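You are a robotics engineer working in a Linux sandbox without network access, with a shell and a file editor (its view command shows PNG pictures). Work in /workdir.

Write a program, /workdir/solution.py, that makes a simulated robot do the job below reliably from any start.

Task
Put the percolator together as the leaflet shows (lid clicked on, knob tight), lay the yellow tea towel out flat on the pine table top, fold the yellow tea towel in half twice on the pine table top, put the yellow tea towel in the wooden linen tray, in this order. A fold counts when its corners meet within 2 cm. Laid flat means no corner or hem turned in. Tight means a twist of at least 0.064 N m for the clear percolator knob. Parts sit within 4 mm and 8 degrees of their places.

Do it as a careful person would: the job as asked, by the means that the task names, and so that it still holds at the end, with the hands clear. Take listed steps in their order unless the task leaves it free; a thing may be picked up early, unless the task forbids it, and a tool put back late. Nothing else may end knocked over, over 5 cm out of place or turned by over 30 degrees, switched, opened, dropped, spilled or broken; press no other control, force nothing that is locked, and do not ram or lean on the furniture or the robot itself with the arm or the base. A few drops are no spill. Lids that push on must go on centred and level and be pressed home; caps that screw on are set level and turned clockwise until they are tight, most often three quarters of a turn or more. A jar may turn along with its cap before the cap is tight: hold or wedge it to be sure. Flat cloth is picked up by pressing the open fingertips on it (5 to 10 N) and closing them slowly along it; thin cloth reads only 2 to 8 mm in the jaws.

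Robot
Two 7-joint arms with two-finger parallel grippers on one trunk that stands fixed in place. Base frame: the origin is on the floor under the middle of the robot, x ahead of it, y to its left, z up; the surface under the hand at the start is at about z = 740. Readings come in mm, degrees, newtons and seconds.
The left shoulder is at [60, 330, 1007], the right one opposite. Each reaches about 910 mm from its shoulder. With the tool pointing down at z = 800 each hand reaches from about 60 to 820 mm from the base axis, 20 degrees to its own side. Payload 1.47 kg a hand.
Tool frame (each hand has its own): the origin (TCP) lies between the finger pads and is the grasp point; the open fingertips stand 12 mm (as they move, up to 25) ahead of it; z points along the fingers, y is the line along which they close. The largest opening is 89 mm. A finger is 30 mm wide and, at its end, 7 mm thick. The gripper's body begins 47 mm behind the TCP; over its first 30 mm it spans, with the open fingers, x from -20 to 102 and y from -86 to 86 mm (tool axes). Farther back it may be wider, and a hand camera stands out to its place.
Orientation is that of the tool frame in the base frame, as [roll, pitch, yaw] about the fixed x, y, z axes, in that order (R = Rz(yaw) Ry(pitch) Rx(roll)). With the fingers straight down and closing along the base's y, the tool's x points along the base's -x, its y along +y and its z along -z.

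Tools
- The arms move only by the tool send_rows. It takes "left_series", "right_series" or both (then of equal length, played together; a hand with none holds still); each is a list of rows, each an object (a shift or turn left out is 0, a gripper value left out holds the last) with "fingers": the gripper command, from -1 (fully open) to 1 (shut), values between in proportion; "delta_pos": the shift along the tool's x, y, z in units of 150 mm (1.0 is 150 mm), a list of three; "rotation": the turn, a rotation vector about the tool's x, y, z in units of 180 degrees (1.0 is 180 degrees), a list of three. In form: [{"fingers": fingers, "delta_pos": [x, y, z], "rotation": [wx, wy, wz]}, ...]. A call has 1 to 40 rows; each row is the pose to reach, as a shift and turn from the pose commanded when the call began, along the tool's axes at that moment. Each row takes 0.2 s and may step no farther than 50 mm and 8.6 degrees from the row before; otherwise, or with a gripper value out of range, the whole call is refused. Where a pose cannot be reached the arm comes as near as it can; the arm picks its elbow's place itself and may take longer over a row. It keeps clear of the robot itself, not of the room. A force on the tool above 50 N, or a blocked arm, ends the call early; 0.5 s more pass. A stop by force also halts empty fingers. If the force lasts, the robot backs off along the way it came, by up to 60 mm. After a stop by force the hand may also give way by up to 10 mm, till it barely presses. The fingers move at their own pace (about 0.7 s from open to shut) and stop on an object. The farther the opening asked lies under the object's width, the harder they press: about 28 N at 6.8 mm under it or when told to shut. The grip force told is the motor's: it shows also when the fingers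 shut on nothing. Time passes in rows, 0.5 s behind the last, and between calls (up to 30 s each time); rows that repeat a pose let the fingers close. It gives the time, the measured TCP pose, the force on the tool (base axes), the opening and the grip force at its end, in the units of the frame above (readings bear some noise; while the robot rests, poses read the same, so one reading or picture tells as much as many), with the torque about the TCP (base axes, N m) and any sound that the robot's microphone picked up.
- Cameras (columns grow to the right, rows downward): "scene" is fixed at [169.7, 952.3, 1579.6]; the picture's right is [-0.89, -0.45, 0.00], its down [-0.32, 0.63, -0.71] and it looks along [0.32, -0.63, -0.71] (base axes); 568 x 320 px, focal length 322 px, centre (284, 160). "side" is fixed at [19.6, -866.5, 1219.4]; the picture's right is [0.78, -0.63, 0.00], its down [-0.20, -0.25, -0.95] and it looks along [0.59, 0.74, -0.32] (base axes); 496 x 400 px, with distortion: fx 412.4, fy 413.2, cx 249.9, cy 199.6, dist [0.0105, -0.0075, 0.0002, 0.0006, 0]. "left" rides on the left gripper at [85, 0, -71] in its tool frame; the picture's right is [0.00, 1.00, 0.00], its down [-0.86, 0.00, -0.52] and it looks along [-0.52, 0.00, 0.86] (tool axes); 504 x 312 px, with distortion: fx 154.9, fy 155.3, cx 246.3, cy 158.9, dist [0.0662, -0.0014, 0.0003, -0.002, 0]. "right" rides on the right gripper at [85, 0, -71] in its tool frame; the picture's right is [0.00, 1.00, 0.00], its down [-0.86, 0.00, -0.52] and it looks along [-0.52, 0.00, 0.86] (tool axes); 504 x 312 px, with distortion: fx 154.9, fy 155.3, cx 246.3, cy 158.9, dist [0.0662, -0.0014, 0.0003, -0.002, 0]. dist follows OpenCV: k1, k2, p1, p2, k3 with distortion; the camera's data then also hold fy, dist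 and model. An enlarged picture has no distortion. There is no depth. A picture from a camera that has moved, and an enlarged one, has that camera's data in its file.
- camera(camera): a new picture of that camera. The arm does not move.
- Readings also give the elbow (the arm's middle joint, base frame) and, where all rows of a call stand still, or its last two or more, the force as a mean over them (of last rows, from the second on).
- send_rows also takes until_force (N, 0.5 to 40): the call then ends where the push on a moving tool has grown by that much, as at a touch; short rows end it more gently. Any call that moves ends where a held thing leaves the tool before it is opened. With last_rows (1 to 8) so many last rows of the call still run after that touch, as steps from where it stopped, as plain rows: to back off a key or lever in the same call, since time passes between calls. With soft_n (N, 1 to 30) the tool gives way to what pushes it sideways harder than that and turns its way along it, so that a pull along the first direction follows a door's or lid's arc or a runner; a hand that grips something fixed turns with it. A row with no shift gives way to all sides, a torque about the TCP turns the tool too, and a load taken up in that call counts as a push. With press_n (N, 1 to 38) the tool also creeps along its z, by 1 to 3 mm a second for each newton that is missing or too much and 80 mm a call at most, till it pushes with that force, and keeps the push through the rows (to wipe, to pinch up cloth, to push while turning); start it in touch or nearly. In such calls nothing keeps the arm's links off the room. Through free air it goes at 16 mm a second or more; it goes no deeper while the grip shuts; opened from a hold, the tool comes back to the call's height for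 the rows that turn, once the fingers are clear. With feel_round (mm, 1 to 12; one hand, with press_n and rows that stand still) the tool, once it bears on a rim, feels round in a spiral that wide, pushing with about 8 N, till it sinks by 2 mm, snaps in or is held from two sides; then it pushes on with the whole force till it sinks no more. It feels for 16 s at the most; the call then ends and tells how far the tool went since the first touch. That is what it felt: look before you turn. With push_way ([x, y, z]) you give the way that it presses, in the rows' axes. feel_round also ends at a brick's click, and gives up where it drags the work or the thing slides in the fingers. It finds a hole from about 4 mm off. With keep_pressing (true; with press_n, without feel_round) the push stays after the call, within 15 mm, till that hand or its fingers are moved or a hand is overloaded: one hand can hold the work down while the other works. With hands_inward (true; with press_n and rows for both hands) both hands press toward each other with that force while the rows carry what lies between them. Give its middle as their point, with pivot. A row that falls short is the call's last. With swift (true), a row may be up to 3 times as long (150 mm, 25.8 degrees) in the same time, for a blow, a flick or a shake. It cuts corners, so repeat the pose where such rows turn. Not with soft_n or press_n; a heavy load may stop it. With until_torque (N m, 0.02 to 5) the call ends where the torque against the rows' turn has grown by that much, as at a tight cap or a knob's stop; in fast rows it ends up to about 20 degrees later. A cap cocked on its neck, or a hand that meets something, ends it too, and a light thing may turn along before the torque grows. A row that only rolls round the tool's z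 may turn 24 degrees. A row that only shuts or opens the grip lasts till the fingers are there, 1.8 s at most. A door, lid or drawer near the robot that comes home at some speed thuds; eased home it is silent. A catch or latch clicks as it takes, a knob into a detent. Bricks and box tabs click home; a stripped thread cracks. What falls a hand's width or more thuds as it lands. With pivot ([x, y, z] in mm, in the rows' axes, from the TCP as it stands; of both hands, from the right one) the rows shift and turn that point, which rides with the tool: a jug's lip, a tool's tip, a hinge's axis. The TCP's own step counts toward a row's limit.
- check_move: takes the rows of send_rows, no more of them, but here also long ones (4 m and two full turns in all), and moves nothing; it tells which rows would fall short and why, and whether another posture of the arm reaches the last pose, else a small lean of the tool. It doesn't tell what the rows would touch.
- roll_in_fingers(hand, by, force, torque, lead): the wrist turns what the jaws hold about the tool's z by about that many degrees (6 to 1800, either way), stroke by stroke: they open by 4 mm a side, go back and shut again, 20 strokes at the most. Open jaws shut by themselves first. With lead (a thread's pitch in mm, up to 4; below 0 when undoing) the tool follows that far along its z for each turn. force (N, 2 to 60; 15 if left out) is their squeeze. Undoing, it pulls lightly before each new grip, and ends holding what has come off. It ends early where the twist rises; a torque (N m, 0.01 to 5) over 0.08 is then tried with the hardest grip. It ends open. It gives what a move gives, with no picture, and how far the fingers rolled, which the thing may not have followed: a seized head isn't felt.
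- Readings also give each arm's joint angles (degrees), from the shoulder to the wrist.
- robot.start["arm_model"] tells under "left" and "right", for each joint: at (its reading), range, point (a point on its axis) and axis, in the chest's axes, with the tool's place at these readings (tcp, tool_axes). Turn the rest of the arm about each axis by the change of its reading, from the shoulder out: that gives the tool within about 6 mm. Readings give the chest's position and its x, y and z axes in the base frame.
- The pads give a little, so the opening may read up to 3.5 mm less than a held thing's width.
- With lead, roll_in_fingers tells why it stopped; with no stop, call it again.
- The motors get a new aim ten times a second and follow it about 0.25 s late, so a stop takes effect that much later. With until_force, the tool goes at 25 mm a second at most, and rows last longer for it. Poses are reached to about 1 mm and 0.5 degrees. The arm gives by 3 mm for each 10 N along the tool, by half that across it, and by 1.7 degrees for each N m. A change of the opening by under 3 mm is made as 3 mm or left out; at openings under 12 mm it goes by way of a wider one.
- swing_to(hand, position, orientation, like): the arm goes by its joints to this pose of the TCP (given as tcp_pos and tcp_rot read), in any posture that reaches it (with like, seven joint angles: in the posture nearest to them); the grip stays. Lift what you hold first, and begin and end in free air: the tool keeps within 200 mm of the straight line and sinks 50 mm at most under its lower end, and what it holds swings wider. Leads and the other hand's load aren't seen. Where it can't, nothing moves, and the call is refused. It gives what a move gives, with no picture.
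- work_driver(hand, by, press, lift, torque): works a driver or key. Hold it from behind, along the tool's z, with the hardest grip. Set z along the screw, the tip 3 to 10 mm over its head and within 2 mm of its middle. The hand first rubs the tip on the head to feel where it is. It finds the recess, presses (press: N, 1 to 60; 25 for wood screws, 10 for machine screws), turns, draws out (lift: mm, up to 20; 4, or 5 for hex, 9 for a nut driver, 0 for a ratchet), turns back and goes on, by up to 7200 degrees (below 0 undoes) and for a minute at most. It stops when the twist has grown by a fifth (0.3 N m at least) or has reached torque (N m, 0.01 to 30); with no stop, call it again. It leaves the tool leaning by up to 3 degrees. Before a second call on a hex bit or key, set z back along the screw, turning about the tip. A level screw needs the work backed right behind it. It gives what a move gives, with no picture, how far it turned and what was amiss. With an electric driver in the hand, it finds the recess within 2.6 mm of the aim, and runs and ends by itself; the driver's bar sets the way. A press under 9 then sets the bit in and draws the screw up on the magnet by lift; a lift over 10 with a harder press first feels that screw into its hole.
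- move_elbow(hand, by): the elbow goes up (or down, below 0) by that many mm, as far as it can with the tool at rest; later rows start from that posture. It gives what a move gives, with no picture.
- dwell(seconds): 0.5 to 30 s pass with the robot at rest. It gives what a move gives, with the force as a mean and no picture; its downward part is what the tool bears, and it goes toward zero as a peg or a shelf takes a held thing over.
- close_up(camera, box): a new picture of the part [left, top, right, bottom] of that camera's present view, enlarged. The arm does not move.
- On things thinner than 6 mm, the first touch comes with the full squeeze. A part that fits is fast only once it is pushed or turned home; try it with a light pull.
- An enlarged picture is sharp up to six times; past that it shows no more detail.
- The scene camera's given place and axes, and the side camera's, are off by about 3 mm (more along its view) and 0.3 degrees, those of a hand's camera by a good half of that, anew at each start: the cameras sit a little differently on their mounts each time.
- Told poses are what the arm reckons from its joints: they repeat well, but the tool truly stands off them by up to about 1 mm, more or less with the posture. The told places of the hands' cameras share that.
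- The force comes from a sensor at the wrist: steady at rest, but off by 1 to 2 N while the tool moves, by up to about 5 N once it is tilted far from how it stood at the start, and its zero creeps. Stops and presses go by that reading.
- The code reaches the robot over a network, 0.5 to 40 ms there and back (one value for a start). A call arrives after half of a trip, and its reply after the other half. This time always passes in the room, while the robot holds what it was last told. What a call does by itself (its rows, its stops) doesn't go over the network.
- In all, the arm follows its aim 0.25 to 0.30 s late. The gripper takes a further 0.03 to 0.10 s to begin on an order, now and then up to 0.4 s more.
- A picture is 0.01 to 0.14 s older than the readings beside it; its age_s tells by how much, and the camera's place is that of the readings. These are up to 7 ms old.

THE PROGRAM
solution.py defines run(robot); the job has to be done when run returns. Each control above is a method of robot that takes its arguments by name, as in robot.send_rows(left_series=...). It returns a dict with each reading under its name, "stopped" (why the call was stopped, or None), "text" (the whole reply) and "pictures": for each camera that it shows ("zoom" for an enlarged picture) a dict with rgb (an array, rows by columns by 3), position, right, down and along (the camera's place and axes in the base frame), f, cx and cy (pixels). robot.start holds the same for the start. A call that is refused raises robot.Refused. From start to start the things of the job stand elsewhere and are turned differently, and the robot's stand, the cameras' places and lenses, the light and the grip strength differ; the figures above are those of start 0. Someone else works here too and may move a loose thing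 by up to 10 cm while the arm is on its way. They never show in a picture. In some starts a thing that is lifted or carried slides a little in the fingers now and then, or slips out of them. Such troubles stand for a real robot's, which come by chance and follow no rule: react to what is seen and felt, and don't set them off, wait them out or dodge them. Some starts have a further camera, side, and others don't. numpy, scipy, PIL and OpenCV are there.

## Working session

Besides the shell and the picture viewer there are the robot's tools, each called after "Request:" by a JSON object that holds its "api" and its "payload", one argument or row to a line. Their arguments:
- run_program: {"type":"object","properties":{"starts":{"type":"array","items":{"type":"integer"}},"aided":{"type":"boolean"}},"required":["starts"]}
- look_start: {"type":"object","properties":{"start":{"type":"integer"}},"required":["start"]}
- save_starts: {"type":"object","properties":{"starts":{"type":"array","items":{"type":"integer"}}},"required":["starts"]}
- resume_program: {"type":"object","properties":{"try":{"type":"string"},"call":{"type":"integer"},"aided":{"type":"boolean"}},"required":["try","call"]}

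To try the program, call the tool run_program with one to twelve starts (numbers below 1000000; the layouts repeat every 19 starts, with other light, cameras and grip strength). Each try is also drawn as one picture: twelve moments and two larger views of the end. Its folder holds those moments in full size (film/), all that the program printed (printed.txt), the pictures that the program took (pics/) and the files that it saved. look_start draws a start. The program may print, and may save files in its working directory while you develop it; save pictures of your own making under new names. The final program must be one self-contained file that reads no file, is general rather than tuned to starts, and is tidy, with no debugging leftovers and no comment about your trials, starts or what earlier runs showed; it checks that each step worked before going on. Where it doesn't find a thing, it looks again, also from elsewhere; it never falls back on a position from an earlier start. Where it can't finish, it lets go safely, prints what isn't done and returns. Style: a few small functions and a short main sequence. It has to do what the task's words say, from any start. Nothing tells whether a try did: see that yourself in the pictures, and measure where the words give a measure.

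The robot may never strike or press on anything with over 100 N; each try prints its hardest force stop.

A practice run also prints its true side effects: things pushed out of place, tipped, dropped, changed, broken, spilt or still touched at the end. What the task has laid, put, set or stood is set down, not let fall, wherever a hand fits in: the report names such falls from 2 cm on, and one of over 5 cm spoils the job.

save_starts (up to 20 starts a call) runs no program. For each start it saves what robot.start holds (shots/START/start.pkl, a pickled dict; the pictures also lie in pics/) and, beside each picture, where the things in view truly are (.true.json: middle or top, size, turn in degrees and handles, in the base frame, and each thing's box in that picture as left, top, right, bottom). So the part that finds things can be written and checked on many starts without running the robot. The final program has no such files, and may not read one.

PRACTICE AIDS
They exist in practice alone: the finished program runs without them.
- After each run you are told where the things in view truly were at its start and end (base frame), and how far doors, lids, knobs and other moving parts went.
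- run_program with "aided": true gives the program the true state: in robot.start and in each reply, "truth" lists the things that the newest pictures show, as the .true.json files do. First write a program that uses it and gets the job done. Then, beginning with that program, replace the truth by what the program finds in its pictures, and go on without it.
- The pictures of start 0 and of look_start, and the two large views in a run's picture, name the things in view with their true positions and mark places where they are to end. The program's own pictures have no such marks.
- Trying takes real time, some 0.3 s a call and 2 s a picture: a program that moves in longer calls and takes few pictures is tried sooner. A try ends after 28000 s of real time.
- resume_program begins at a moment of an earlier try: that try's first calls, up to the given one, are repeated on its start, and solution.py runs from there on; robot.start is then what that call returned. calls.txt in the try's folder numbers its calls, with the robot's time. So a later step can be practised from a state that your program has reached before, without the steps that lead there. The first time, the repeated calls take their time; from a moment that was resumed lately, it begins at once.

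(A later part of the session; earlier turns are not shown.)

```bash
cd /workdir; cat dev/p3_parts_see.py dev/p4_towel_see.py dev/p7_room.py
```

```text
# ---------------------------------------------------------------- seeing round parts

# A part's round edges: radius, height over its foot, and 1 where the pale side is the inner one.
RINGS = {"pot": [(40.9, 125, -1)],
         "stem": [(25.2, 1, 1)],
         "tip": [(2.85, 128, 1)],
         "basket": [(36.2, 40, 1), (33.5, 40, -1), (4.2, 40, -1)],
         "spreader": [(37.2, 2, 1), (4.2, 12, -1)],
         "lid": [(45.1, 8, 1), (11.75, 25, -1)],
         "knob": [(17.35, 19.4, 1)]}
RINGS.update({"lid on": RINGS["lid"], "lid's rim": RINGS["lid"][:1]})


def paleness(rgb):
    """Steel and glass are pale in all three colours; wood and the teal tray lack one."""
    return np.log(rgb.min(-1).astype(np.float32) + 25.0)


def ring_scores(views, rings, low, high, z, cell):
    """How well each place suits the foot of a part with these rings, from -1 to 1."""
    margin = int(50 / cell)
    total = 0.0
    for radius, height, sign in rings:
        plan = Plan(views, np.subtract(low, margin * cell), np.add(high, margin * cell), z + height, cell)
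        slope = np.array(np.gradient(cv2.GaussianBlur(paleness(plan.rgb), (0, 0), 0.7)))
        slope *= morph(plan.seen, cv2.MORPH_ERODE, 3) / (np.hypot(*slope) + 0.03)
        out = np.mgrid[-margin:margin + 1, -margin:margin + 1] * cell
        far = np.hypot(*out) + 1e-6
        band = np.exp(-0.5 * ((far - radius) / (0.6 * cell)) ** 2)
        total = total - sign * sum(cv2.filter2D(s, -1, o / far * band / band.sum()) for s, o in zip(slope, out))
    inner = np.s_[margin:-margin, margin:-margin]
    return plan.xy[inner], total[inner] / len(rings)


def best_places(views, rings, z, count=2):
    """The places on the table's left half that suit these rings best."""
    xy, scores = ring_scores(views, rings, (190, 20), (760, 640), z, 1.5)
    peaks = scores == ndimage.maximum_filter(scores, 25)
    return [np.r_[place, z] for place in xy[peaks][np.argsort(-scores[peaks])[:count]]]


def ring_edges(view, ring, foot, reach):
    """The rays through the sharpest change of tone along each spoke of a ring."""
    radius, height, sign = ring
    spokes = toward(np.arange(0, 360, 5 if radius > 6 else 15)).T
    radii = radius + np.linspace(-reach, reach, 41)
    points = foot + np.dstack([radii[:, None, None] * spokes, np.full((len(radii), len(spokes)), height)])
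    tones = cv2.remap(view.rgb.min(-1).astype(np.float32), view.project(points).astype(np.float32), None,
                      cv2.INTER_LINEAR, borderMode=cv2.BORDER_REPLICATE)
    change = -sign * ndimage.gaussian_filter1d(tones, 2.5, axis=0, order=1, mode="nearest")
    return points[change.argmax(0), np.arange(len(spokes))] - view.eye


def fit_rings(view, rings, near, reach=12.0, level=False, drops=(0.0,)):
    """The foot of a part near this place, and the share of its edges that bear it out.

    Unless its `level` is known, the size of the rings tells how far away it is."""
    maps = [ring_scores([view], rings, near[:2] - reach, near[:2] + reach, near[2] - drop, 0.8) for drop in drops]
    best = np.argmax([scores.max() for _, scores in maps])
    xy, scores = maps[best]
    foot = np.r_[xy.reshape(-1, 2)[scores.argmax()], near[2] - drops[best]]
    for width in (2.0, 1.2, 1.2):
        edges = [ring_edges(view, ring, foot, width) for ring in rings]

        def misses(guess):
            z = near[2] if level else guess[2]
            return np.concatenate([
                np.linalg.norm(view.eye[:2] + rays[:, :2] * (z + height - view.eye[2]) / rays[:, 2:] - guess[:2], axis=1)
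                - radius for rays, (radius, height, _) in zip(edges, rings)])

        fit = least_squares(misses, foot, loss="cauchy", f_scale=0.25)
        foot = np.r_[fit.x[:2], near[2] if level else fit.x[2]]
    return foot, float(np.mean(np.abs(fit.fun) < 0.45))


# ---------------------------------------------------------------- seeing the towel

LONG, SHORT, CHECK = 435.0, 340.0, 21.0
Tip = collections.namedtuple("Tip", "point inward angle")


def local_mean(values, where, reach):
    """The mean of the values round each cell, over the marked cells alone."""
    where = where.astype(np.float32)
    total, weight = 1e-6 * np.median(values[where > 0]), 1e-6
    for width, share in ((reach, 1.0), (3 * reach, 0.01)):
        total = total + share * cv2.GaussianBlur(values * where, (0, 0), width)
        weight = weight + share * cv2.GaussianBlur(where, (0, 0), width)
    return total / weight


def sharpness(lab, wood):
    """How much the colour changes at each cell, measured against the grain of the wood."""
    slopes = np.dstack(np.gradient(lab, axis=(0, 1)))
    for _ in range(3):
        spread = np.cov(slopes[wood].T) + 0.008 * np.eye(6)
        sharp = np.sqrt(np.einsum("...i,ij,...j", slopes, np.linalg.inv(spread), slopes, optimize=True))
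        wood = wood & (sharp < 4.5)
    return sharp


def towel_mask(plan, allowed):
    """Where the plan shows the towel: what lies round its yellow squares and is walled off from the wood."""
    lab = lab_of(plan.rgb)
    light, red, yellow = np.moveaxis(lab, -1, 0)
    usable = morph(plan.seen & allowed, cv2.MORPH_ERODE, 1)
    woody = usable & (red > np.percentile(red[usable], 80))
    red0, yellow0 = np.median(red[woody]), np.median(yellow[woody])
    gold = usable & (yellow > yellow0 + max(11.0, 0.4 * (np.percentile(yellow[usable], 99.7) - yellow0)))
    gold = morph(gold & (red < 0.3 * yellow), cv2.MORPH_OPEN, 2)
    far = ndimage.distance_transform_edt(~gold)
    bare = usable & (far > 30) & (yellow > 0.4 * yellow0) & (red > 0.4 * red0)
    if not gold.any() or bare.sum() < 500:
        return gold
    walls = morph(sharpness(lab, bare) > 6.0, cv2.MORPH_CLOSE, 1)
    rooms, _ = ndimage.label(~walls & usable & ~morph(gold, cv2.MORPH_CLOSE, 17))
    wood = np.isin(rooms, rooms[(bare & (far > 38) | (far > 65)) & (rooms > 0)])
    light0, red0, yellow0 = (local_mean(c, wood & (yellow > 0.3 * yellow0), 8) for c in (light, red, yellow))
    shade = (light < light0 - 2) & (red * yellow0 > (red0 + 1) * yellow)
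    mask = morph(usable & (far < 65) & ~wood & ~shade & (red > -0.3 * yellow - 6), cv2.MORPH_OPEN, 2)
    mask = largest(morph(ndimage.binary_fill_holes(morph(mask, cv2.MORPH_CLOSE, 3)), cv2.MORPH_OPEN, 3), gold)
    return morph(morph(mask, cv2.MORPH_CLOSE, 11), cv2.MORPH_ERODE, 1)


def tips_of(outline, arm=32):
    """The outline's pointed places."""
    back, ahead = np.roll(outline, arm, 0) - outline, np.roll(outline, -arm, 0) - outline
    angle = (np.degrees(np.arctan2(back[:, 1], back[:, 0]) - np.arctan2(ahead[:, 1], ahead[:, 0]))) % 360
    tips = []
    for i in np.flatnonzero((angle == ndimage.minimum_filter1d(angle, arm + 1, mode="wrap")) & (angle < 140)):
        sides = [outline[(i + way * np.arange(7, arm + 12)) % len(outline)] for way in (1, -1)]
        ways = [unit(s[len(s) // 2:].mean(0) - s[:len(s) // 2].mean(0)) for s in sides]
        point, opening = outline[i], (heading(ways[1]) - heading(ways[0])) % 360
        if 50 < opening < 130:
            run = np.linalg.solve(np.c_[ways[0], -ways[1]], sides[1].mean(0) - sides[0].mean(0))
            meeting = sides[0].mean(0) + run[0] * ways[0]
            point = meeting if norm(meeting - point) < 9 else point
        tips.append(Tip(point, heading(ways[0]) + opening / 2, opening))
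    return tips


def corners_of(outline):
    """Where the outline's four sides meet: near left, near right, far right, far left."""
    box = cv2.boxPoints(cv2.minAreaRect(outline.astype(np.float32)))
    box = box[np.argsort([(heading(p - box.mean(0)) - 90) % 360 for p in box])]
    lines = []
    for a, b in zip(box, np.roll(box, -1, 0)):
        along, inward = ((outline - a) @ toward(heading(b - a) + turn) for turn in (0, 90))
        side = outline[(np.abs(along / norm(b - a) - 0.5) < 0.38) & (inward < 35)]
        if len(side) < 30:
            return box
        dx, dy, x, y = cv2.fitLine(side.astype(np.float32), cv2.DIST_HUBER, 0, 0.01, 0.01).ravel()
        lines.append([-dy, dx, dx * y - dy * x])
    pairs = np.stack([np.roll(lines, 1, 0), lines], 1)
    return np.linalg.solve(pairs[..., :2], pairs[..., 2:])[..., 0]


class Sight:
    """The towel as it lies: its outline, its tips, and the way its checks run."""

    def __init__(self, plan, allowed):
        self.plan, self.mask = plan, towel_mask(plan, allowed)
        if self.mask.sum() < 3000:
            raise Failed("the towel was not found")
        self.share = self.mask.sum() / (LONG * SHORT)
        self.outline = plan.outline(self.mask)
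        self.corners = corners_of(self.outline)
        self.missing = np.linalg.norm(self.outline[:, None] - self.corners, axis=2).min(0)
        inside = allowed & plan.seen
        inside[[0, -1]] = inside[:, [0, -1]] = False
        inside = morph(inside, cv2.MORPH_ERODE, 4)
        self.tips = [tip for tip in tips_of(self.outline) if self.at(inside, tip.point)]
        self.yellow = lab_of(plan.rgb, 1.5)[..., 2]
        down, across = np.gradient(self.yellow)
        slope = (down + 1j * across) * morph(self.mask, cv2.MORPH_ERODE, 4)
        fourfold = slope ** 4 / (np.abs(slope) ** 2 + 1e-9)
        fourfold = ndimage.gaussian_filter(fourfold.real, 9) + 1j * ndimage.gaussian_filter(fourfold.imag, 9)
        self.grain = self.mask * fourfold / (np.abs(fourfold) + 1e-12)

    def at(self, field, points):
        cells = np.clip(np.rint(points - self.plan.low).astype(int), 0, np.array(field.shape) - 1)
        return field[cells[..., 0], cells[..., 1]]

    def span(self, point, way, reach=260.0):
        """Where the towel begins and ends along a line through this point."""
        steps = np.arange(-reach, reach + 1)
        covered = steps[self.at(self.mask, point + steps[:, None] * way)]
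        return (covered.min(), covered.max()) if len(covered) else (0.0, 0.0)

    def hems(self):
        """For each side, from the near one on: its middle, the way along it and the way into the cloth."""
        return [((a + b) / 2, unit(b - a), toward(heading(b - a) + 90))
                for a, b in zip(self.corners, np.roll(self.corners, -1, 0))]

    def halfway(self, middle, way, inward):
        """A short hem's true middle, which lies on a border between two rows of checks."""
        middle, steps = middle + np.mean(self.span(middle + 45 * inward, way)) * way, np.arange(0.5 - 2 * CHECK, 2 * CHECK)
        strip = middle + steps[:, None, None] * way + np.arange(8, 44)[:, None] * inward
        wave = self.at(self.yellow, strip).mean(1) @ np.exp(1j * np.pi * steps / CHECK)
        return middle + CHECK * wrap(np.angle(wave) / np.pi + 0.5, 1.0) * way

    def with_grain(self, points, direction):
        """1 where the checks at these points run along this direction, -1 where they run aslant."""
        return float(np.mean(self.at(self.grain, points) * np.exp(-4j * np.radians(direction))).real)

    def squareness(self, tip):
        """How much a tip looks like one of the towel's own corners, up to 1."""
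        return self.with_grain(tip.point + 28 * toward(tip.inward), tip.inward + 45) - abs(tip.angle - 90) / 45

    def is_box(self, width, depth, slack):
        """Whether it lies square before the robot with this size, nothing missing and nothing sticking out."""
        sides = np.roll(self.corners, -1, 0) - self.corners
        sizes = np.linalg.norm(sides, axis=1) - [width, depth, width, depth]
        askew = max(abs(wrap(heading(side), 90.0)) for side in sides)
        shape = self.corners.astype(np.float32)
        stray = max(abs(cv2.pointPolygonTest(shape, point.tolist(), True)) for point in self.outline[::3])
        missing = self.missing.max()
        log('   box', width, depth, 'sizes', sizes, 'askew', round(askew), 'stray', round(stray, 1), 'missing', round(missing, 1)) if np.abs(sizes).max() < 50 else 0  #DBG
        return max(np.abs(sizes).max(), stray, missing) < slack and askew < 15

    def hems_show(self, slack):
        """Whether it is of full size close to each hem, so that no end of one is turned under."""
        spans = [np.ptp(self.span(middle + 20 * inward, way)) for middle, way, inward in self.hems()]
        log('   spans', np.subtract(spans, [LONG, SHORT] * 2), 'missing', self.missing)  #DBG
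        return min(np.subtract(spans, [LONG, SHORT] * 2)) > -slack

    def long_hems(self):
        """Pairs of tips that a long hem on top seems to join: (score, left tip, right tip, way into the cloth)."""
        found = []
        for a, b in itertools.permutations(self.tips, 2):
            run = b.point - a.point
            if run[1] < 0 and 350 < norm(run) < 460:
                normal = toward(heading(run) + 90)
                normal *= np.sign(normal @ (toward(a.inward) + toward(b.inward)))
                strip = a.point + np.linspace(0.12, 0.88, 30)[:, None] * run + 24 * normal
                ends = sum(max(0.0, self.squareness(tip)) for tip in (a, b))
                found.append((self.with_grain(strip, heading(run)) - abs(norm(run) - LONG) / 400 + 0.1 * ends,
                              a, b, heading(normal)))
        return sorted(found, key=lambda hem: -hem[0])


# ---------------------------------------------------------------- making room

TRAY_LENGTH, TRAY_WIDTH, TRAY_RIM = 285.0, 225.0, TABLE + 45.0


def rectangle(length, width):
    """A closed line that runs clockwise."""
    return np.array([[1, 1], [1, -1], [-1, -1], [-1, 1], [1, 1]]) * [length / 2, width / 2]


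def placed(points, middle, yaw):
    return middle + points @ np.array([toward(yaw), toward(yaw + 90)])


def best_match(plan, tone, lines, yaws):
    """Where lines with the higher tone on their left suit the plan best: (score up to 1, middle, yaw)."""
    slope = np.array(np.gradient(cv2.GaussianBlur(tone, (0, 0), 0.8)))
    slope *= morph(plan.seen, cv2.MORPH_ERODE, 3) / (np.hypot(*slope) + 0.03)
    edges = [edge for line in lines for edge in zip(line, line[1:])]
    points = np.concatenate([np.linspace(a, b, int(norm(b - a))) for a, b in edges]) / plan.cell
    normals = np.concatenate([[toward(heading(b - a) + 90)] * int(norm(b - a)) for a, b in edges])
    margin = int(np.linalg.norm(points, axis=1).max()) + 1
    found = []
    for yaw in yaws:
        stencil = np.zeros((2 * margin + 1, 2 * margin + 1, 2), np.float32)
        np.add.at(stencil, tuple(np.rint(placed(points, margin, yaw)).astype(int).T), placed(normals, 0, yaw) / len(points))
        scores = sum(cv2.filter2D(slope[k], -1, stencil[..., k], borderType=cv2.BORDER_CONSTANT) for k in (0, 1))
        found.append((scores.max(), plan.xy.reshape(-1, 2)[scores.argmax()], yaw))
    return max(found, key=lambda match: match[0])


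def steepest(plan, axis):
    """Where the pine's warm colour sets in along x (axis 0) or y (axis 1)."""
    tone = lab_of(plan.rgb)[..., 1:].sum(-1)
    across = np.ma.median(np.ma.array(tone, mask=~plan.seen), axis=1 - axis).filled(np.nan)
    rise = np.nan_to_num(ndimage.gaussian_filter1d(across, 1.5, order=1, mode="nearest"))
    if rise.max() < 1.2:
        raise Failed("the table's edge was not found")
    log('   edge', axis, round(rise.max(), 1))  #DBG
    return plan.low[axis] + plan.cell * rise.argmax()


def see_table(view):
    """The table's front and right edges, and the draining tray's right end."""
    front = steepest(Plan([view], (140, -350), (340, 150), TABLE, 2.0), 0) + 4
    right = steepest(Plan([view], (front + 420, -650), (front + 560, -300), TABLE, 2.0), 1)
    plan = Plan([view], (front, right + 200), (front + 400, 480), TABLE + 8, 2.0)
    _, red, yellow = np.moveaxis(lab_of(plan.rgb), -1, 0)
    teal = largest(morph((red < -7) & (yellow < 18), cv2.MORPH_OPEN, 3))
    if teal.sum() < 1500:
        raise Failed("the draining tray was not found")
    return front, right, plan.xy[teal][:, 1].min()


def see_leaflet(view):
    """The middle of the leaflet's foot, and how far its nearer end stands out before that."""
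    plan = Plan([view], (480, -400), (800, 450), TABLE, 2.0)
    score, foot, yaw = best_match(plan, paleness(plan.rgb), [np.array([[0, 210], [0, -210]])], np.arange(-25.0, 25.0))
    log('   leaflet', round(score, 2), foot, yaw)  #DBG
    if score < 0.4:
        raise Failed("the leaflet was not found")
    return foot, 210 * abs(toward(yaw)[1])


def see_tray(view, low, high, yaw=0.0):
    """The linen tray's rim is darker than the table, and the walls inside are darker again."""
    plan = Plan([view], low, high, TRAY_RIM, 2.0)
    lines = [rectangle(TRAY_LENGTH - less, TRAY_WIDTH - less) for less in (9, 21)]
    return best_match(plan, np.log(plan.rgb.mean(-1, dtype=np.float32) + 25), lines, round(yaw) + np.arange(-60.0, 60.0))


def park(arms, *hands):
    goals = {h: pose((330, 450 * SIDE[h]), TABLE + 340, 70 * SIDE[h]) for h in hands}
    arms.travel(goals, TABLE + 260, gap=OPEN)
    for hand, goal in goals.items():
        arms.swing(hand, goal)


def survey(arms, see):
    """Look over the whole table, from one place after another till `see` finds what it seeks."""
    def look(stand):
        arms.travel({"left": pose(stand, TABLE + 400, 0, (-10, 0))}, TABLE + 260, gap=OPEN)
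        return see(arms.picture("left", patch((140, -650), (780, 480), TABLE)))

    stands = itertools.cycle(((400, 0), (370, 90), (440, -40), (350, 20)))
    return persist(lambda: look(next(stands)))


def push_leaflet(arms, wanted):
    """Push the leaflet back a little with shut fingers if it stands nearer than wanted; returns where it then begins."""
    def at(x, height):
        return {h: pose((x, foot[1] - 30 + 110 * SIDE[h]), TABLE + 32 + height, 20 * SIDE[h]) for h in HANDS}

    foot, slant = survey(arms, see_leaflet)
    if foot[0] - slant < wanted - 8:
        start, end = foot[0] - 0.7 * slant - 32, np.clip(wanted, foot[0], foot[0] + 38) - 3
        park(arms, "left")
        arms.travel(at(start, 55), TABLE + 210, gap=0)
        touched = arms.move(at(start, 0), speed=25, until_force=3)
        height = arms.place("left")[2] - TABLE - 27 if touched else 0.0
        arms.move(at(start, height))
        arms.move(at(end - 13 + 0.5 * height, height), speed=25, until_force=20)
        arms.move(at(end - 35, 180))
        park(arms, "left", "right")
        foot, slant = survey(arms, see_leaflet)
    return foot[0] - slant


class Tray:
    """The right hand's work on the linen tray."""

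    def __init__(self, arms, near, aside):
        self.arms, self.middle, self.yaw = arms, near, 0.0
        self.aside = aside, 0.0
        self.home = self.slide(*self.aside)

    def find(self):
        """Measure its place from straight above; returns the picture."""
        for shift in ((0, 0), (0, 0), (0, 150), (0, 0), (60, -120), (0, 0)):
            near = self.middle + shift
            out = unit(near - self.arms.shoulder["right"])
            self.arms.travel({"right": pose(near - 59 * out, TABLE + 310, heading(out) - 180, 18 * out)}, TABLE + 260, gap=OPEN)
            view = self.arms.picture("right", patch(near - 240, near + 240, TRAY_RIM))
            score, middle, yaw = see_tray(view, near - 260, near + 260, self.yaw)
            log('TRAY', round(score, 2), middle, yaw, *[np.r_[middle - t['centre'][:2], yaw - t['yaw'] - 90] for t in self.arms.robot.seen if 'linen tray' in t['name']])  #DBG
            if score > 0.4:
                self.middle, self.yaw = middle, yaw
                if norm(middle - near) < 45:
                    return view
        raise Failed("the linen tray was not found")

    def off_the_walls(self, xy):
        """The nearest place inside that leaves room for shut fingers."""
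        room = np.array([TRAY_LENGTH / 2 - 27, TRAY_WIDTH / 2 - 30])
        return placed(np.clip(placed(xy - self.middle, 0, -self.yaw), -room, room), self.middle, self.yaw)

    def drag(self, middle, yaw):
        """Slide it by its right wall; returns whether the hand had hold of that."""
        arms = self.arms
        start, *way = (pose(xy + (TRAY_WIDTH / 2 - 3) * toward(turn - 90), TRAY_RIM + 6, turn - 180)
                       for xy, turn in zip(np.linspace(self.middle, middle, 7), np.linspace(self.yaw, yaw, 7)))
        arms.travel({"right": raised(start, 32)}, TABLE + 200, gap=28)
        arms.move({"right": start}, speed=25, until_force=5)
        held = arms.place("right")[2] < start[2] + 6
        if held:
            arms.fingers(["right"], 0)
            held = 2 < arms.gap("right") < 10
        say(arms, 'wall', 'right')  #DBG
        if held:
            arms.move({"right": way}, speed=80, spin=25)
            self.middle, self.yaw = middle, yaw
        arms.fingers(["right"], 22)
        arms.move({"right": raised(arms.aim["right"], 60)}, speed=100)
        return held

    def slide(self, middle, yaw):
        """Bring it to this place; returns the place that the hand truly took it from."""
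        holds = []
        for _ in range(6):
            self.find()
            if not any(holds):
                origin = self.middle, self.yaw
            elif not any(holds[:-1]) and norm(self.middle - middle) > 25:
                origin = origin[0] + self.middle - middle, origin[1]
            if norm(self.middle - middle) < 15 and abs(self.yaw - yaw) < 6:
                park(self.arms, "right")
                return origin
            holds.append(self.drag(middle, yaw))
        raise Failed("the linen tray could not be slid to its place")


def make_room(arms, pot):
    """Slide the linen tray aside; returns it, and the corners of the part of the table that is then clear."""
    park(arms, "left", "right")
    front, edge, drainer = survey(arms, see_table)
    room_truth(arms, front, edge, drainer)  #DBG
    left = min(drainer, pot[1] - 145)
    right = max(min(left - 590, -355), edge + 66)
    near = survey(arms, lambda view: see_tray(view, (front - 30, edge - 100), (front + 520, drainer)))[1]
    park(arms, "left")
    tray = Tray(arms, near, np.array([front + 180, right - TRAY_WIDTH / 2]))
    return tray, (front, right), (push_leaflet(arms, max(front + 15, 270) + 372), left)
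```

```bash
cd /workdir; cat dev/p5_percolator.py dev/dbg.py dev/tw.py dev/v.py dev/e53.py; cat ev3.py
```

```text
# ---------------------------------------------------------------- the percolator

# In the leaflet's order: width in the jaws, height of the fingertips over the part's foot,
# the part's own height, and the height of its foot over the table once it is set in.
PARTS = {"stem": (8.0, 85.0, 128.0, 4.0),
         "basket": (13.5, 12.0, 40.0, 74.0),
         "spreader": (16.0, 3.5, 12.0, 114.0),
         "lid": (32.0, 15.0, 25.0, 119.0),
         "knob": (40.0, 8.0, 29.0, 137.0)}
OVER_POT = TABLE + 200.0


class Percolator:
    """The left hand's work on the percolator."""

    def __init__(self, arms):
        self.arms = arms
        self.places = {}

    def upright(self, xy, z, wrist=150.0):
        return pose(xy, z, self.arms.yaw_for("left", xy, wrist))

    def measure(self, name, near, reach=12.0, level=False, drops=(0.0,)):
        radius, height, _ = RINGS[name][0]
        shown = np.concatenate([circle(near + [0, 0, height - drop], radius + reach) for drop in drops])
        foot, share = fit_rings(self.arms.picture("left", shown), RINGS[name], near, reach, level, drops)
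        log('   seen', name, foot, round(share, 2), 'near', near, [(t['centre'], t['tilt']) for t in self.arms.robot.seen if name in t['name']])  #DBG
        return foot, share

    def look_down(self, xy, height):
        """Bring the camera straight over a place."""
        goal = self.upright(xy, height)
        goal[:2] += 72.0 * toward(goal[3])
        self.arms.travel({"left": goal}, max(height, OVER_POT))

    def likely_places(self, name):
        """Where it was last seen, then the best matches in pictures from several sides."""
        if name in self.places:
            yield self.places[name]
        z = TABLE + {"pot": 0.0, "lid on": PARTS["lid"][3]}.get(name, 4.0)
        for stand in ((400, 330), (340, 180), (380, 500)):
            self.arms.travel({"left": self.upright(stand, TABLE + 440)}, OVER_POT + 100)
            views = [self.arms.picture("left", patch((x, stand[1] - 250), (x + 290, stand[1] + 250), z + 40))
                     for x in (450, 200)]
            for other in PARTS.keys() - self.places.keys() - {name}:
                self.places[other] = best_places(views, RINGS[other], TABLE + 4.0)[0]
            yield from best_places(views, RINGS[name], z)

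    def find(self, name, height=TABLE + 165):
        for near in self.likely_places(name):
            self.look_down(near, height)
            foot, share = self.measure(name, near, level=name == "knob")
            if share > 0.7 and abs(foot[2] - near[2]) < 10:
                self.places[name] = foot
                return foot
        raise Failed(f"the percolator's {name} was not found")

    def calibrate(self):
        """Learn how the camera sits on the hand, from the pot's rim seen from opposite sides."""
        pot, seen = self.find("pot", OVER_POT + 60), []
        for wrist in (-30.0, 150.0):
            self.arms.travel({"left": self.upright(pot, OVER_POT + 60, wrist)}, OVER_POT + 60)
            seen.append(self.measure("pot", pot))
        (first, share), (second, other_share) = seen
        shift = np.r_[(first - second)[:2] / 2, TABLE - (first + second)[2] / 2]
        if min(share, other_share) < 0.7 or norm(shift) > 12:
            raise Failed("the pot's rim was not seen clearly")
        self.arms.camera_shift["left"] += self.arms.axes("left").T @ shift
        self.places["pot"] = second + shift
        log('shift', self.arms.camera_shift['left'])  #DBG

    def pick(self, name):
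        """Grip a part; returns how far its foot hangs under the TCP."""
        arms, (width, tips, tall, _) = self.arms, PARTS[name]
        foot = self.find(name)
        hang = tips + fingertip(width)
        grip = self.upright(foot, foot[2] + hang)
        arms.travel({"left": raised(grip, tall - tips + 14)}, TABLE + 165, gap=width + 14)
        seen, share = self.measure(name, foot)
        if share < 0.5 or norm(seen - foot) > 7:
            raise Failed(f"the {name} is no longer where it was")
        arms.move({"left": grip}, speed=25, until_force=6)
        if arms.place("left")[2] < grip[2] + 4:
            arms.fingers(["left"], 0)
        say(arms, name + ' held', 'left')  #DBG
        self.check_hold(name)
        return arms.place("left")[2] - foot[2]

    def holds(self, name):
        return abs(self.arms.gap("left") - PARTS[name][0]) < 4

    def check_hold(self, name):
        if not self.holds(name):
            raise Failed(f"the percolator's {name} is not in the hand")

    def target(self, name, height):
        """The axis that the part has to go down on."""
        if name == "knob":
            self.places.setdefault("lid on", self.places["pot"] + [0, 0, PARTS["lid"][3]])
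            return self.find("lid on", height)
        pot = self.find("pot", height)
        if name in ("basket", "spreader"):
            return self.stem_tip(pot)
        return pot

    def stem_tip(self, pot):
        tip, share = self.measure("tip", np.r_[pot[:2], TABLE + PARTS["stem"][3]], reach=6.0, level=True)
        return tip if share > 0.6 else pot

    def lower(self, name, hang):
        """Carry the part over the pot and lower it to its seat; returns whether it got there."""
        arms, seat = self.arms, TABLE + PARTS[name][3]
        height = max(seat + 30, TABLE + 155) + hang
        axis = self.target(name, max(height, OVER_POT))
        self.check_hold(name)
        arms.travel({"left": self.upright(axis, height)}, height, speed=120)
        offset = np.array([0.0, 0.0, -hang])
        if name != "knob":
            foot, share = self.measure(name, arms.place("left") + offset, reach=7.0, drops=np.arange(-2.0, 32.0, 2.0))
            offset = foot - arms.place("left") if share > 0.5 else offset
        self.check_hold(name)
        home = self.upright(axis - offset, seat - offset[2])
        arms.move({"left": raised(home, height - home[2])})
        touched = arms.move({"left": raised(home, -4)}, speed=25, until_force=5)
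        say(arms, f'down {offset} high {arms.place("left")[2] - home[2]:.1f}', 'left')  #DBG
        if touched and arms.place("left")[2] > home[2] + 3.5 and name == "knob":
            arms.fingers(["left"], [0], press_n=8, feel_round=3)
        self.check_hold(name)
        return touched and arms.place("left")[2] < home[2] + (24 if name == "knob" else 3.5)

    def click_lid(self):
        for force in (14, 22, 30, 38):
            self.arms.fingers(["left"], [0] * 7, press_n=force)
            say(self.arms, f'pressed {force}', 'left')  #DBG
            if "snap" in str(self.arms.now.get("heard")):
                return

    def regrip_knob(self, stand):
        """Grip the knob afresh, a little toward the pot's first stand so that the pot does not wander."""
        arms, (width, tips, _, seat) = self.arms, PARTS["knob"]
        height = TABLE + seat + tips + 3 + fingertip(width)
        arms.fingers(["left"], width + 20)
        arms.move({"left": self.upright(self.places["lid on"], height)})
        axis, share = self.measure("lid's rim", self.places["lid on"], reach=8.0, level=True)
        axis = self.places["lid on"] = axis if share > 0.5 else self.places["lid on"]
        arms.move({"left": self.upright(axis + np.clip(0.4 * (stand - axis), -2.5, 2.5), height)})
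        arms.fingers(["left"], 0)
        self.check_hold("knob")

    def twist(self, angle, spin, press, **options):
        """Turn clockwise, pressing down so that the pot stays; returns the turn that was made."""
        arms = self.arms
        arms.fingers(["left"], [0, 0], press_n=press)
        yaw = arms.aim["left"][3]
        arms.move({"left": turned(arms.aim["left"], -angle)}, spin=spin, press_n=press, **options)
        say(arms, f'turn {arms.now["left_ft_torque"]}', 'left'); knob_truth(arms)  #DBG
        return yaw - arms.aim["left"][3]

    def is_tight(self):
        """Draw the knob on in small turns, and read the twist at rest."""
        for _ in range(4):
            self.twist(3.0, spin=8, press=22)
            if self.arms.now["left_ft_torque"][2] > 0.22:
                return True
        return False

    def screw_knob(self):
        total, stand = 0.0, self.places["lid on"]
        for _ in range(20):
            self.regrip_knob(stand)
            total += self.twist(75.0, spin=25, press=14, until_torque=0.14)
            if (self.arms.now["stopped"] or self.arms.now["left_ft_torque"][2] > 0.12) and self.is_tight():
                if total > 250:
                    return
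                total += self.twist(-30.0, spin=25, press=14)
        raise Failed("the percolator's knob did not get tight")

    def let_go(self, name):
        self.arms.fingers(["left"], PARTS[name][0] + 14)
        self.arms.move({"left": raised(self.arms.aim["left"], 45)}, speed=120)

    def put_back(self, name, hang):
        """Stand the part where it was taken from, if the hand still has it."""
        if self.holds(name):
            stand = self.upright(self.places[name], self.places[name][2] + hang)
            self.arms.travel({"left": raised(stand, 40)}, OVER_POT + 60)
            self.arms.move({"left": raised(stand, -4)}, speed=25, until_force=4)
        self.let_go(name)

    def is_home(self, name):
        pot, seat = self.places["pot"], TABLE + PARTS[name][3]
        self.look_down(pot, OVER_POT + 10)
        foot, share = self.measure("tip" if name == "stem" else name, np.r_[pot[:2], seat], level=name == "stem")
        return share > 0.6 and norm((foot - pot)[:2]) < 10 and abs(foot[2] - seat) < 4

    def fit(self, name):
        hang = self.pick(name)
        try:
            if not any(self.lower(name, hang) for _ in range(4)):
                raise Failed(f"the percolator's {name} does not go in")
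        except Failed:
            self.put_back(name, hang)
            raise
        if name == "lid":
            self.click_lid()
        if name != "knob":
            self.let_go(name)
            if not self.is_home(name):
                raise Failed(f"the percolator's {name} does not sit in its place")


def persist(step, *arguments, tries=4):
    """Do a step, and begin it anew where it fails."""
    for left in reversed(range(tries)):
        try:
            return step(*arguments)
        except Failed as trouble:
            log('TROUBLE', trouble)  #DBG
            if not left:
                raise


def assemble_percolator(arms):
    """Returns where the pot then stands."""
    percolator = Percolator(arms)
    arms.swing("left", percolator.upright((400, 330), TABLE + 440))
    persist(percolator.calibrate)
    for name in PARTS:
        persist(percolator.fit, name)
    percolator.screw_knob()
    percolator.let_go("knob")
    return percolator.places["lid on"]


import time as _time, pickle as _pickle
np.set_printoptions(precision=1, suppress=True, linewidth=200)
_T0 = _time.time()
def log(*a):
    with open('log.txt', 'a') as f: print(f'[{_time.time()-_T0:5.0f}]', *a, file=f)
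def say(arms, tag, *hands):
    n = arms.now
    for h in hands or HANDS:
        log(tag, 't', n['t'], h[0], arms.pose(h), 'F', arms.force(h), 'gap', arms.gap(h), n[h + '_gripper_force'], 'q', np.array(n[h + '_joint angles']).round(0).astype(int), (n['stopped'] or '')[:90], *[f'{k[:25]}: {str(v)[:110]}' for k, v in n.items() if ('reach' in k and k.startswith(h)) or 'sound' in k or 'hear' in k])
_TRUTH = {}
def truth(robot, *cams):
    for c in cams:
        r = robot.camera(camera=c)
        for t in r.get('truth', []): _TRUTH[t['name']] = t
    return _TRUTH
def corners(robot, cam='scene'):
    _TRUTH.pop('yellow tea towel', None)
    for c in (cam, 'side', 'right', 'left'):
        t = truth(robot, c).get('yellow tea towel')
        if t: break
    log('towel', np.array(t['own_corners']).astype(int).tolist(), 'open', t['lies_open'], 'top', t['top_z'])
    return np.array(t['own_corners'])
def cube(c, r):
    return np.array(c, float) + np.array([[i, j, k] for i in (-1, 1) for j in (-1, 1) for k in (-1, 1)]) * r
def snap(arms, cam, c, r):
    try:
        v = View(arms.robot.camera(camera=cam)['pictures'][cam]); return arms.robot.close_up(camera=cam, box=v.box_round(cube(c, r)))
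    except Exception as e: log('snap', e)
class Spy:
    """Keeps the truth of the newest picture."""
    def __init__(self, robot): self._r = robot; self.seen = []
    def __getattr__(self, k):
        f = getattr(self._r, k)
        if k != 'camera': return f
        def g(**kw):
            r = f(**kw); self.seen = r.get('truth', []); return r
        return g
def knob_truth(a):
    T = truth(a.robot, 'left'); log('    ', [(k[-4:], T[k]['centre'], T[k]['yaw'], T[k]['tilt'], T[k]['foot_top_z'][0]) for k in ('clear percolator knob', 'percolator lid', 'percolator pot') if k in T])
_N = [0]; _LAST = []
def mark(spots):
    if not _LAST: return
    im, px, f = _LAST
    for s in spots.values():
        for k in (-1, 1):
            c = s.pose[:2] + k * (s.gap / 2 + 3) * toward(s.pose[3] + 90); cv2.line(im, px(c - 15 * toward(s.pose[3])), px(c + 15 * toward(s.pose[3])), (0, 0, 0), 4)
    cv2.imwrite(f, im[::-1, ::-1, ::-1])
def towel_truth(arms, *cams):
    for c in cams:
        try: arms.robot.camera(camera=c)
        except Exception: continue
    return true_corners(arms)
def true_corners(arms):
    for t in arms.robot.seen:
        if t['name'] == 'yellow tea towel':
            log('   true', np.array(t['own_corners']).astype(int).tolist(), 'open', t['lies_open'], 'top', t['top_z']); return np.array(t['own_corners'])
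def draw(tw, S, tag=''):
    plan = S.plan; c = true_corners(tw.arms) if hasattr(tw.arms.robot, 'seen') else None
    _N[0] += 1
    np.savez_compressed(f'q{_N[0]:02d}_{tag}.npz', rgb=plan.rgb, seen=plan.seen, low=plan.low, zone=np.r_[tw.low, tw.high], true=c if c is not None else np.zeros(0))
    im = plan.rgb.copy()
    q = np.clip(((S.outline - plan.low) / plan.cell).round().astype(int), 0, np.array(im.shape[:2]) - 1); im[q[:, 0], q[:, 1]] = (0, 0, 255)
    px = lambda w: tuple(int(k) for k in ((w[:2] - plan.low) / plan.cell)[::-1])
    for t in S.tips: cv2.line(im, px(t.point), px(t.point + 30 * toward(t.inward)), (255, 0, 0), 2)
    for k in ([] if c is None else c): cv2.circle(im, px(k), 6, (0, 120, 0) if k[2] < 748 else (255, 0, 255), 2)
    hems = S.long_hems(); cv2.polylines(im, [np.array([px(k) for k in S.corners])], True, (255, 0, 255), 1)
    for h in hems[:1]: cv2.line(im, px(h[1].point), px(h[2].point), (0, 255, 255) if h[0] > 0.7 else (90, 90, 90), 2)
    cv2.imwrite(f'p{_N[0]:02d}_{tag}.png', im[::-1, ::-1, ::-1]); _LAST[:] = [im, px, f'p{_N[0]:02d}_{tag}.png']
    log(f'LOOK{_N[0]}', tag, 'area', round(S.mask.sum() / LONG / SHORT, 3), 'hems', [round(h[0], 2) for h in hems[:3]])
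def true_zone(a, robot, move=True):
    pc = Percolator(a); a.swing('left', pc.upright((400, 330), TABLE + 440)); persist(pc.calibrate)
    T = {t['name']: t for t in robot.start['truth']}
    a.swing('left', pose((380, 330), 1080, 45)); a.swing('right', pose((380, -330), 1080, -45))
    T.update(truth(robot, 'right', 'left'))
    a.move({'right': pose((430, -50), 1100, -20)}); T.update(truth(robot, 'right'))
    x0 = T['pine table top']['top'][0] - 405
    D = T['draining tray']; ang = np.radians(D['yaw'] + 90)
    left = min(D['centre'][1] - 135 * np.cos(ang) - 105 * abs(np.sin(ang)), T['percolator pot']['centre'][1] - 145)
    width = min(590, left - (T['pine table top']['top'][1] - 497 - 190 + 225))
    L = T['linen box']; c = np.array(L['top'][:2]); ang = L['yaw'] + 90
    g = c + toward(ang - 90) * 109.5
    yaw = a.easy_yaw('right', g, ang, 180, wrist=0)
    if move:
        a.travel({'right': pose(g, 785, yaw)}, 900, gap=45); a.fingers(['right'], 0)
        a.move({'right': pose([x0 + 180, left - width - 222], 786, yaw - ang)}, speed=100); a.fingers(['right'], 45); a.move({'right': raised(a.aim['right'], 120)})
    F = T['percolator leaflet']; c = np.array(F['centre'][:2]); foot = c[0] - 96.5; ang = F['yaw'] + 90
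    front = foot - 210 * abs(np.sin(np.radians(ang))); want = x0 + 15 + 375
    if front < want and move:
        goal = min(foot + 40, max(want, foot + 3))
        def at(x, zz): return {h: pose((x, c[1] - 30 + 110 * SIDE[h]), zz, 20 * SIDE[h]) for h in HANDS}
        x = foot - 140 * abs(np.sin(np.radians(ang))) - 30
        a.travel(at(x, 772), 950, gap=0); a.move(at(goal - 13, 772), speed=50); a.move(at(goal - 30, 950))
        front = goal
    tw = Towel(a, (x0, left - width), (front, left)); log('zone', tw.low, tw.high); tw.tray = np.array([x0 + 180, left - width - 112.5])
    return tw
def jaws(a, h, tag, r=38):
    v = a.picture(h, cube(a.place(h) - [0, 0, 25], r) * [1, 1, 1]); _N[0] += 1
    cv2.imwrite(f'j{_N[0]:02d}_{tag}.png', v.rgb[..., ::-1])
def near_look(tw, h, xy, tag, half=90):
    a = tw.arms; low, high = np.array(xy[:2]) - half, np.array(xy[:2]) + half
    plan = Plan([a.picture(h, patch(low, high, TABLE))], low, high, TABLE + 1, 0.5); c = true_corners(a); _N[0] += 1
    cv2.imwrite(f'j{_N[0]:02d}_{tag}.png', plan.rgb[::-1, ::-1, ::-1]); return c
def rect(S):
    box = cv2.boxPoints(cv2.minAreaRect(S.outline.astype(np.float32)))
    box = box[np.argsort(box[:, 0])]
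    near, far = [p[np.argsort(-p[:, 1])] for p in (box[:2], box[2:])]
    def snap(p):
        t = min(S.tips, key=lambda t: norm(t.point - p)); return t.point if norm(t.point - p) < 25 else p
    return np.array([snap(p) for p in (*near, *far)])   # near left, near right, far left, far right
def side(a, xy, tag, r=150):
    for cam in ('side', 'scene'):
        try: v = View(a.robot.camera(camera=cam)['pictures'][cam], 0); im = a.robot.close_up(camera=cam, box=v.box_round(cube(xy, r)))['pictures']['zoom']['rgb']
        except Exception: continue
        _N[0] += 1; cv2.imwrite(f'j{_N[0]:02d}_{tag}.png', im[..., ::-1]); return
def room_truth(a, front, right, drainer):
    a.robot.camera(camera='left'); T = {t['name']: t for t in a.robot.seen}; o = []
    if 'pine table top' in T: t = T['pine table top']['top']; o += [front - t[0] + 405, right - t[1] + 497]
    log('ROOM', *[round(k) for k in o], drainer)
def probe(a, tag, *hands, r=45):
    for c in ('scene', 'side', 'right', 'left'):
        try: a.robot.camera(camera=c)
        except Exception: continue
        t = [t for t in a.robot.seen if t['name'] == 'yellow tea towel']
        if t: break
    c = np.array(t[0]['own_corners']) if t else np.zeros((4, 3))
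    log('P', tag.ljust(8), '<%d>' % round(np.linalg.norm(c[:, None] - c, axis=2).max()), ' '.join(','.join(str(int(k)) for k in p).ljust(13) for p in t[0]['own_corners']) if t else '', '|', *[f"{h[0]} {','.join(str(int(k)) for k in a.place(h))} g{a.gap(h):.1f} F{a.force(h)[2]:.0f} T{a.now[h + '_ft_torque'][0]:.2f},{a.now[h + '_ft_torque'][1]:.2f}" for h in hands])
    for h in hands: jaws(a, h, tag + '_' + h[0], r)

def assemble_percolator(a):
    pc = Percolator(a); a.swing('left', pc.upright((400, 330), TABLE + 440)); persist(pc.calibrate); return pc.places['pot']
V = dict(STACK=5.3, BITE=52, PRESS=24, FULL=1)
def cop(a, h, inward):
    f, t = a.force(h), np.array(a.now[h + '_ft_torque']) * 1000
    d = -t[:2] @ toward(inward + 90) / max(f[2], 1)
    return f'{h[0]} z{a.place(h)[2]:.1f} g{a.gap(h):.1f} F{f[2]:.0f} Fin{f[:2] @ toward(inward):.1f} cop{d:.0f} tilt{a.pose(h)[4:] @ toward(inward):.1f}'
def scoop(self, sight):
    global STACK
    STACK = V['STACK']; arms = self.arms
    _, _, right, left = sight.corners
    along = unit(left - right)
    inward, gaps = heading(along) + 90, np.r_[np.linspace(V['BITE'] + 8, 14, 12), 5, 5, 5]
    points = {"left": left - 26 * along + V['BITE'] * toward(inward), "right": right + 26 * along + V['BITE'] * toward(inward)}
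    strokes = {h: np.array([scoop_pose(points[h], inward, inward - 180 + 270 * SIDE[h], gap) for gap in gaps]) for h in HANDS}
    for hand in HANDS:
        arms.swing(hand, shifted(raised(strokes[hand][0], 260), 50 * SIDE[hand] * along))
    self.touch_down({h: Spot(strokes[h][0], gaps[0], np.zeros(2)) for h in HANDS}, V['PRESS'])
    log('S', *[cop(arms, h, inward) + ' |' for h in HANDS], 'want', strokes['left'][0][2].round(1), norm(strokes['left'][0][4:]))
    for stroke in strokes.values():
        stroke[:, 2] -= 0.3 * fingertip(gaps)
    for first, last in ((0, 4), (4, 8), (8, 15)):
        steps = np.minimum(np.arange(first, last) + 1, len(gaps) - 1)
        arms.call("send_rows", HANDS, press_n=V['PRESS'], **{
            h + "_series": arms.rows(h, raised(stroke[steps], arms.aim[h][2] - stroke[first, 2]),
                                     np.where(gaps < 13, 0.0, gaps)[first:last]) for h, stroke in strokes.items()})
        log('S', *[cop(arms, h, inward) + ' |' for h in HANDS], round(norm(strokes['left'][steps[-1]][4:]), 1))
    arms.call("send_rows", HANDS, **{h + "_series": arms.rows(h, [raised(arms.aim[h], 10 * k) for k in (1, 2, 3, 3)], [None] * 4) for h in HANDS})
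    probe(arms, 'lift', 'left')
    if not V['FULL']:
        arms.move({h: shifted(raised(arms.aim[h], 60), (-40, 0)) for h in HANDS}, speed=110); probe(arms, 'up', 'left'); raise SystemExit
Towel.scoop = scoop
def put_in(self, sight, middle, yaw):
    arms = self.arms
    self.scoop(sight)
    left, right = arms.aim["left"][:2], arms.aim["right"][:2]
    start, span, angle = (left + right) / 2, norm(left - right), heading(left - right)
    wall = middle + 5 * toward(yaw) - TRAY_WIDTH / 2 * toward(yaw - 90)
    def at(run, height, lean=0.0):
        return pair(wall + run * toward(yaw - 90), height, span, yaw, lean, 180)
    self.carry_both([pair(start - [run, 0], height, span, angle, 0, 180) for run, height in ((40, 120), (100, 200))], 110); probe(arms, 'hang', *HANDS, r=60)
    self.carry_both([at(-45, 230, -15)], 110)
    arms.wait(1.0); probe(arms, 'out', *HANDS, r=60)
    self.carry_both([at(-45, 175, -15), at(20, 162)], 90); probe(arms, 'rim', 'left', r=60)
    self.carry_both([at(70, 120), at(130, 75)], 90); probe(arms, 'over', 'left', r=60)
    self.carry_both([at(165, 42), at(165, 38)], 90); probe(arms, 'down', 'left', r=60)
    arms.fingers(HANDS, [21, 30, 40]); probe(arms, 'open', 'left', r=60)
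    arms.move({h: [raised(arms.aim[h], 55), shifted(raised(arms.aim[h], 110), (0, 70 * SIDE[h]))] for h in HANDS}, speed=80)
Towel.put_in = put_in
def run(robot):
    robot = Spy(robot); a = Arms(robot); a.camera_shift['left'] = np.array([0.2, 0.3, -1.5]); log(V)
    tray = Tray.__new__(Tray); tray.arms, tray.middle, tray.yaw = a, np.array([408., -275.1]), 89.0
    tw = Towel(a, tray, (214, -340), (604, 264))
    s = tw.look(); park(a, 'left')
    try: tw.put_in(s, tray.middle, tray.yaw)
    except SystemExit: return
    probe(a, 'in')
#!/usr/bin/env python3
# ev3.py RUN : very compact summary
import sys,glob,re,numpy as np
for d in sorted(glob.glob(f'runs/{sys.argv[1]}_start*')):
    L=[l[8:].strip() for l in open(d+'/log.txt')]; o=[]; tr=None; want=False; box=''
    def sides(c): return '/'.join('%d'%k for k in np.linalg.norm((c-np.roll(c,1,0))[:,:2],axis=1))+' z'+','.join('%d'%k for k in sorted(c[:,2]-741)[::-1][:3])
    for l in L:
        w=l.split()
        if l.startswith('true'):
            tr=np.array(eval(l[5:l.index('open')])); op=w[-3]
            if want: o.append('-> '+sides(tr)+' '+op+']'); want=False
        elif l.startswith('PRESS'):
            if tr is not None: o.append('['+sides(tr)); want=True
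        elif l.startswith('LOOK'):
            a=float(w[w.index('area')+1])
            if len(w)>1 and w[1]=='area' and not 0.235<a<0.28: o.append('%d'%(a*100))
        elif l.startswith('box 220'): n=[abs(float(k)) for k in re.findall(r'-?\d+\.?\d*',l)[2:]]; box='(%d,%d,%d)'%(max(n[:4]),n[5],n[6]); o.append(box) if max(n[:4])>13 or max(n[5:])>10 else 0
        elif l.startswith('TRAIL'): o.append('T')
        elif l.startswith('TROUBLE'): o.append('!'+' '.join(w[-3:]).replace('trails too short','s'))
        elif l.startswith('DONE'): o.append('DONE %d'%float(w[1]))
        elif l.startswith('SWING'): o.append(l[:20])
        elif l.startswith('STOP') and 'held thing' not in l: o.append(re.sub(r'\[.*\]','',l)[:90])
        elif l.startswith('P ') and len(w)>6 and w[1] in('half','patted','home','end'):
            c=np.array([[int(k) for k in p.split(',')] for p in w[3:7]]); D=c[:,None]-c[None]
            if w[1]=='half': o.append('half%d'%np.sort(np.linalg.norm(D[...,:2],axis=2),axis=1)[:,1].max())
            elif w[1]!='end': o.append('%s<%d xy%d z%d>'%(w[1],np.linalg.norm(D,axis=2).max(),np.linalg.norm(D[...,:2],axis=2).max(),D[...,2].max()))
    print(d.split('start')[1]+':',' '.join(o))
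```

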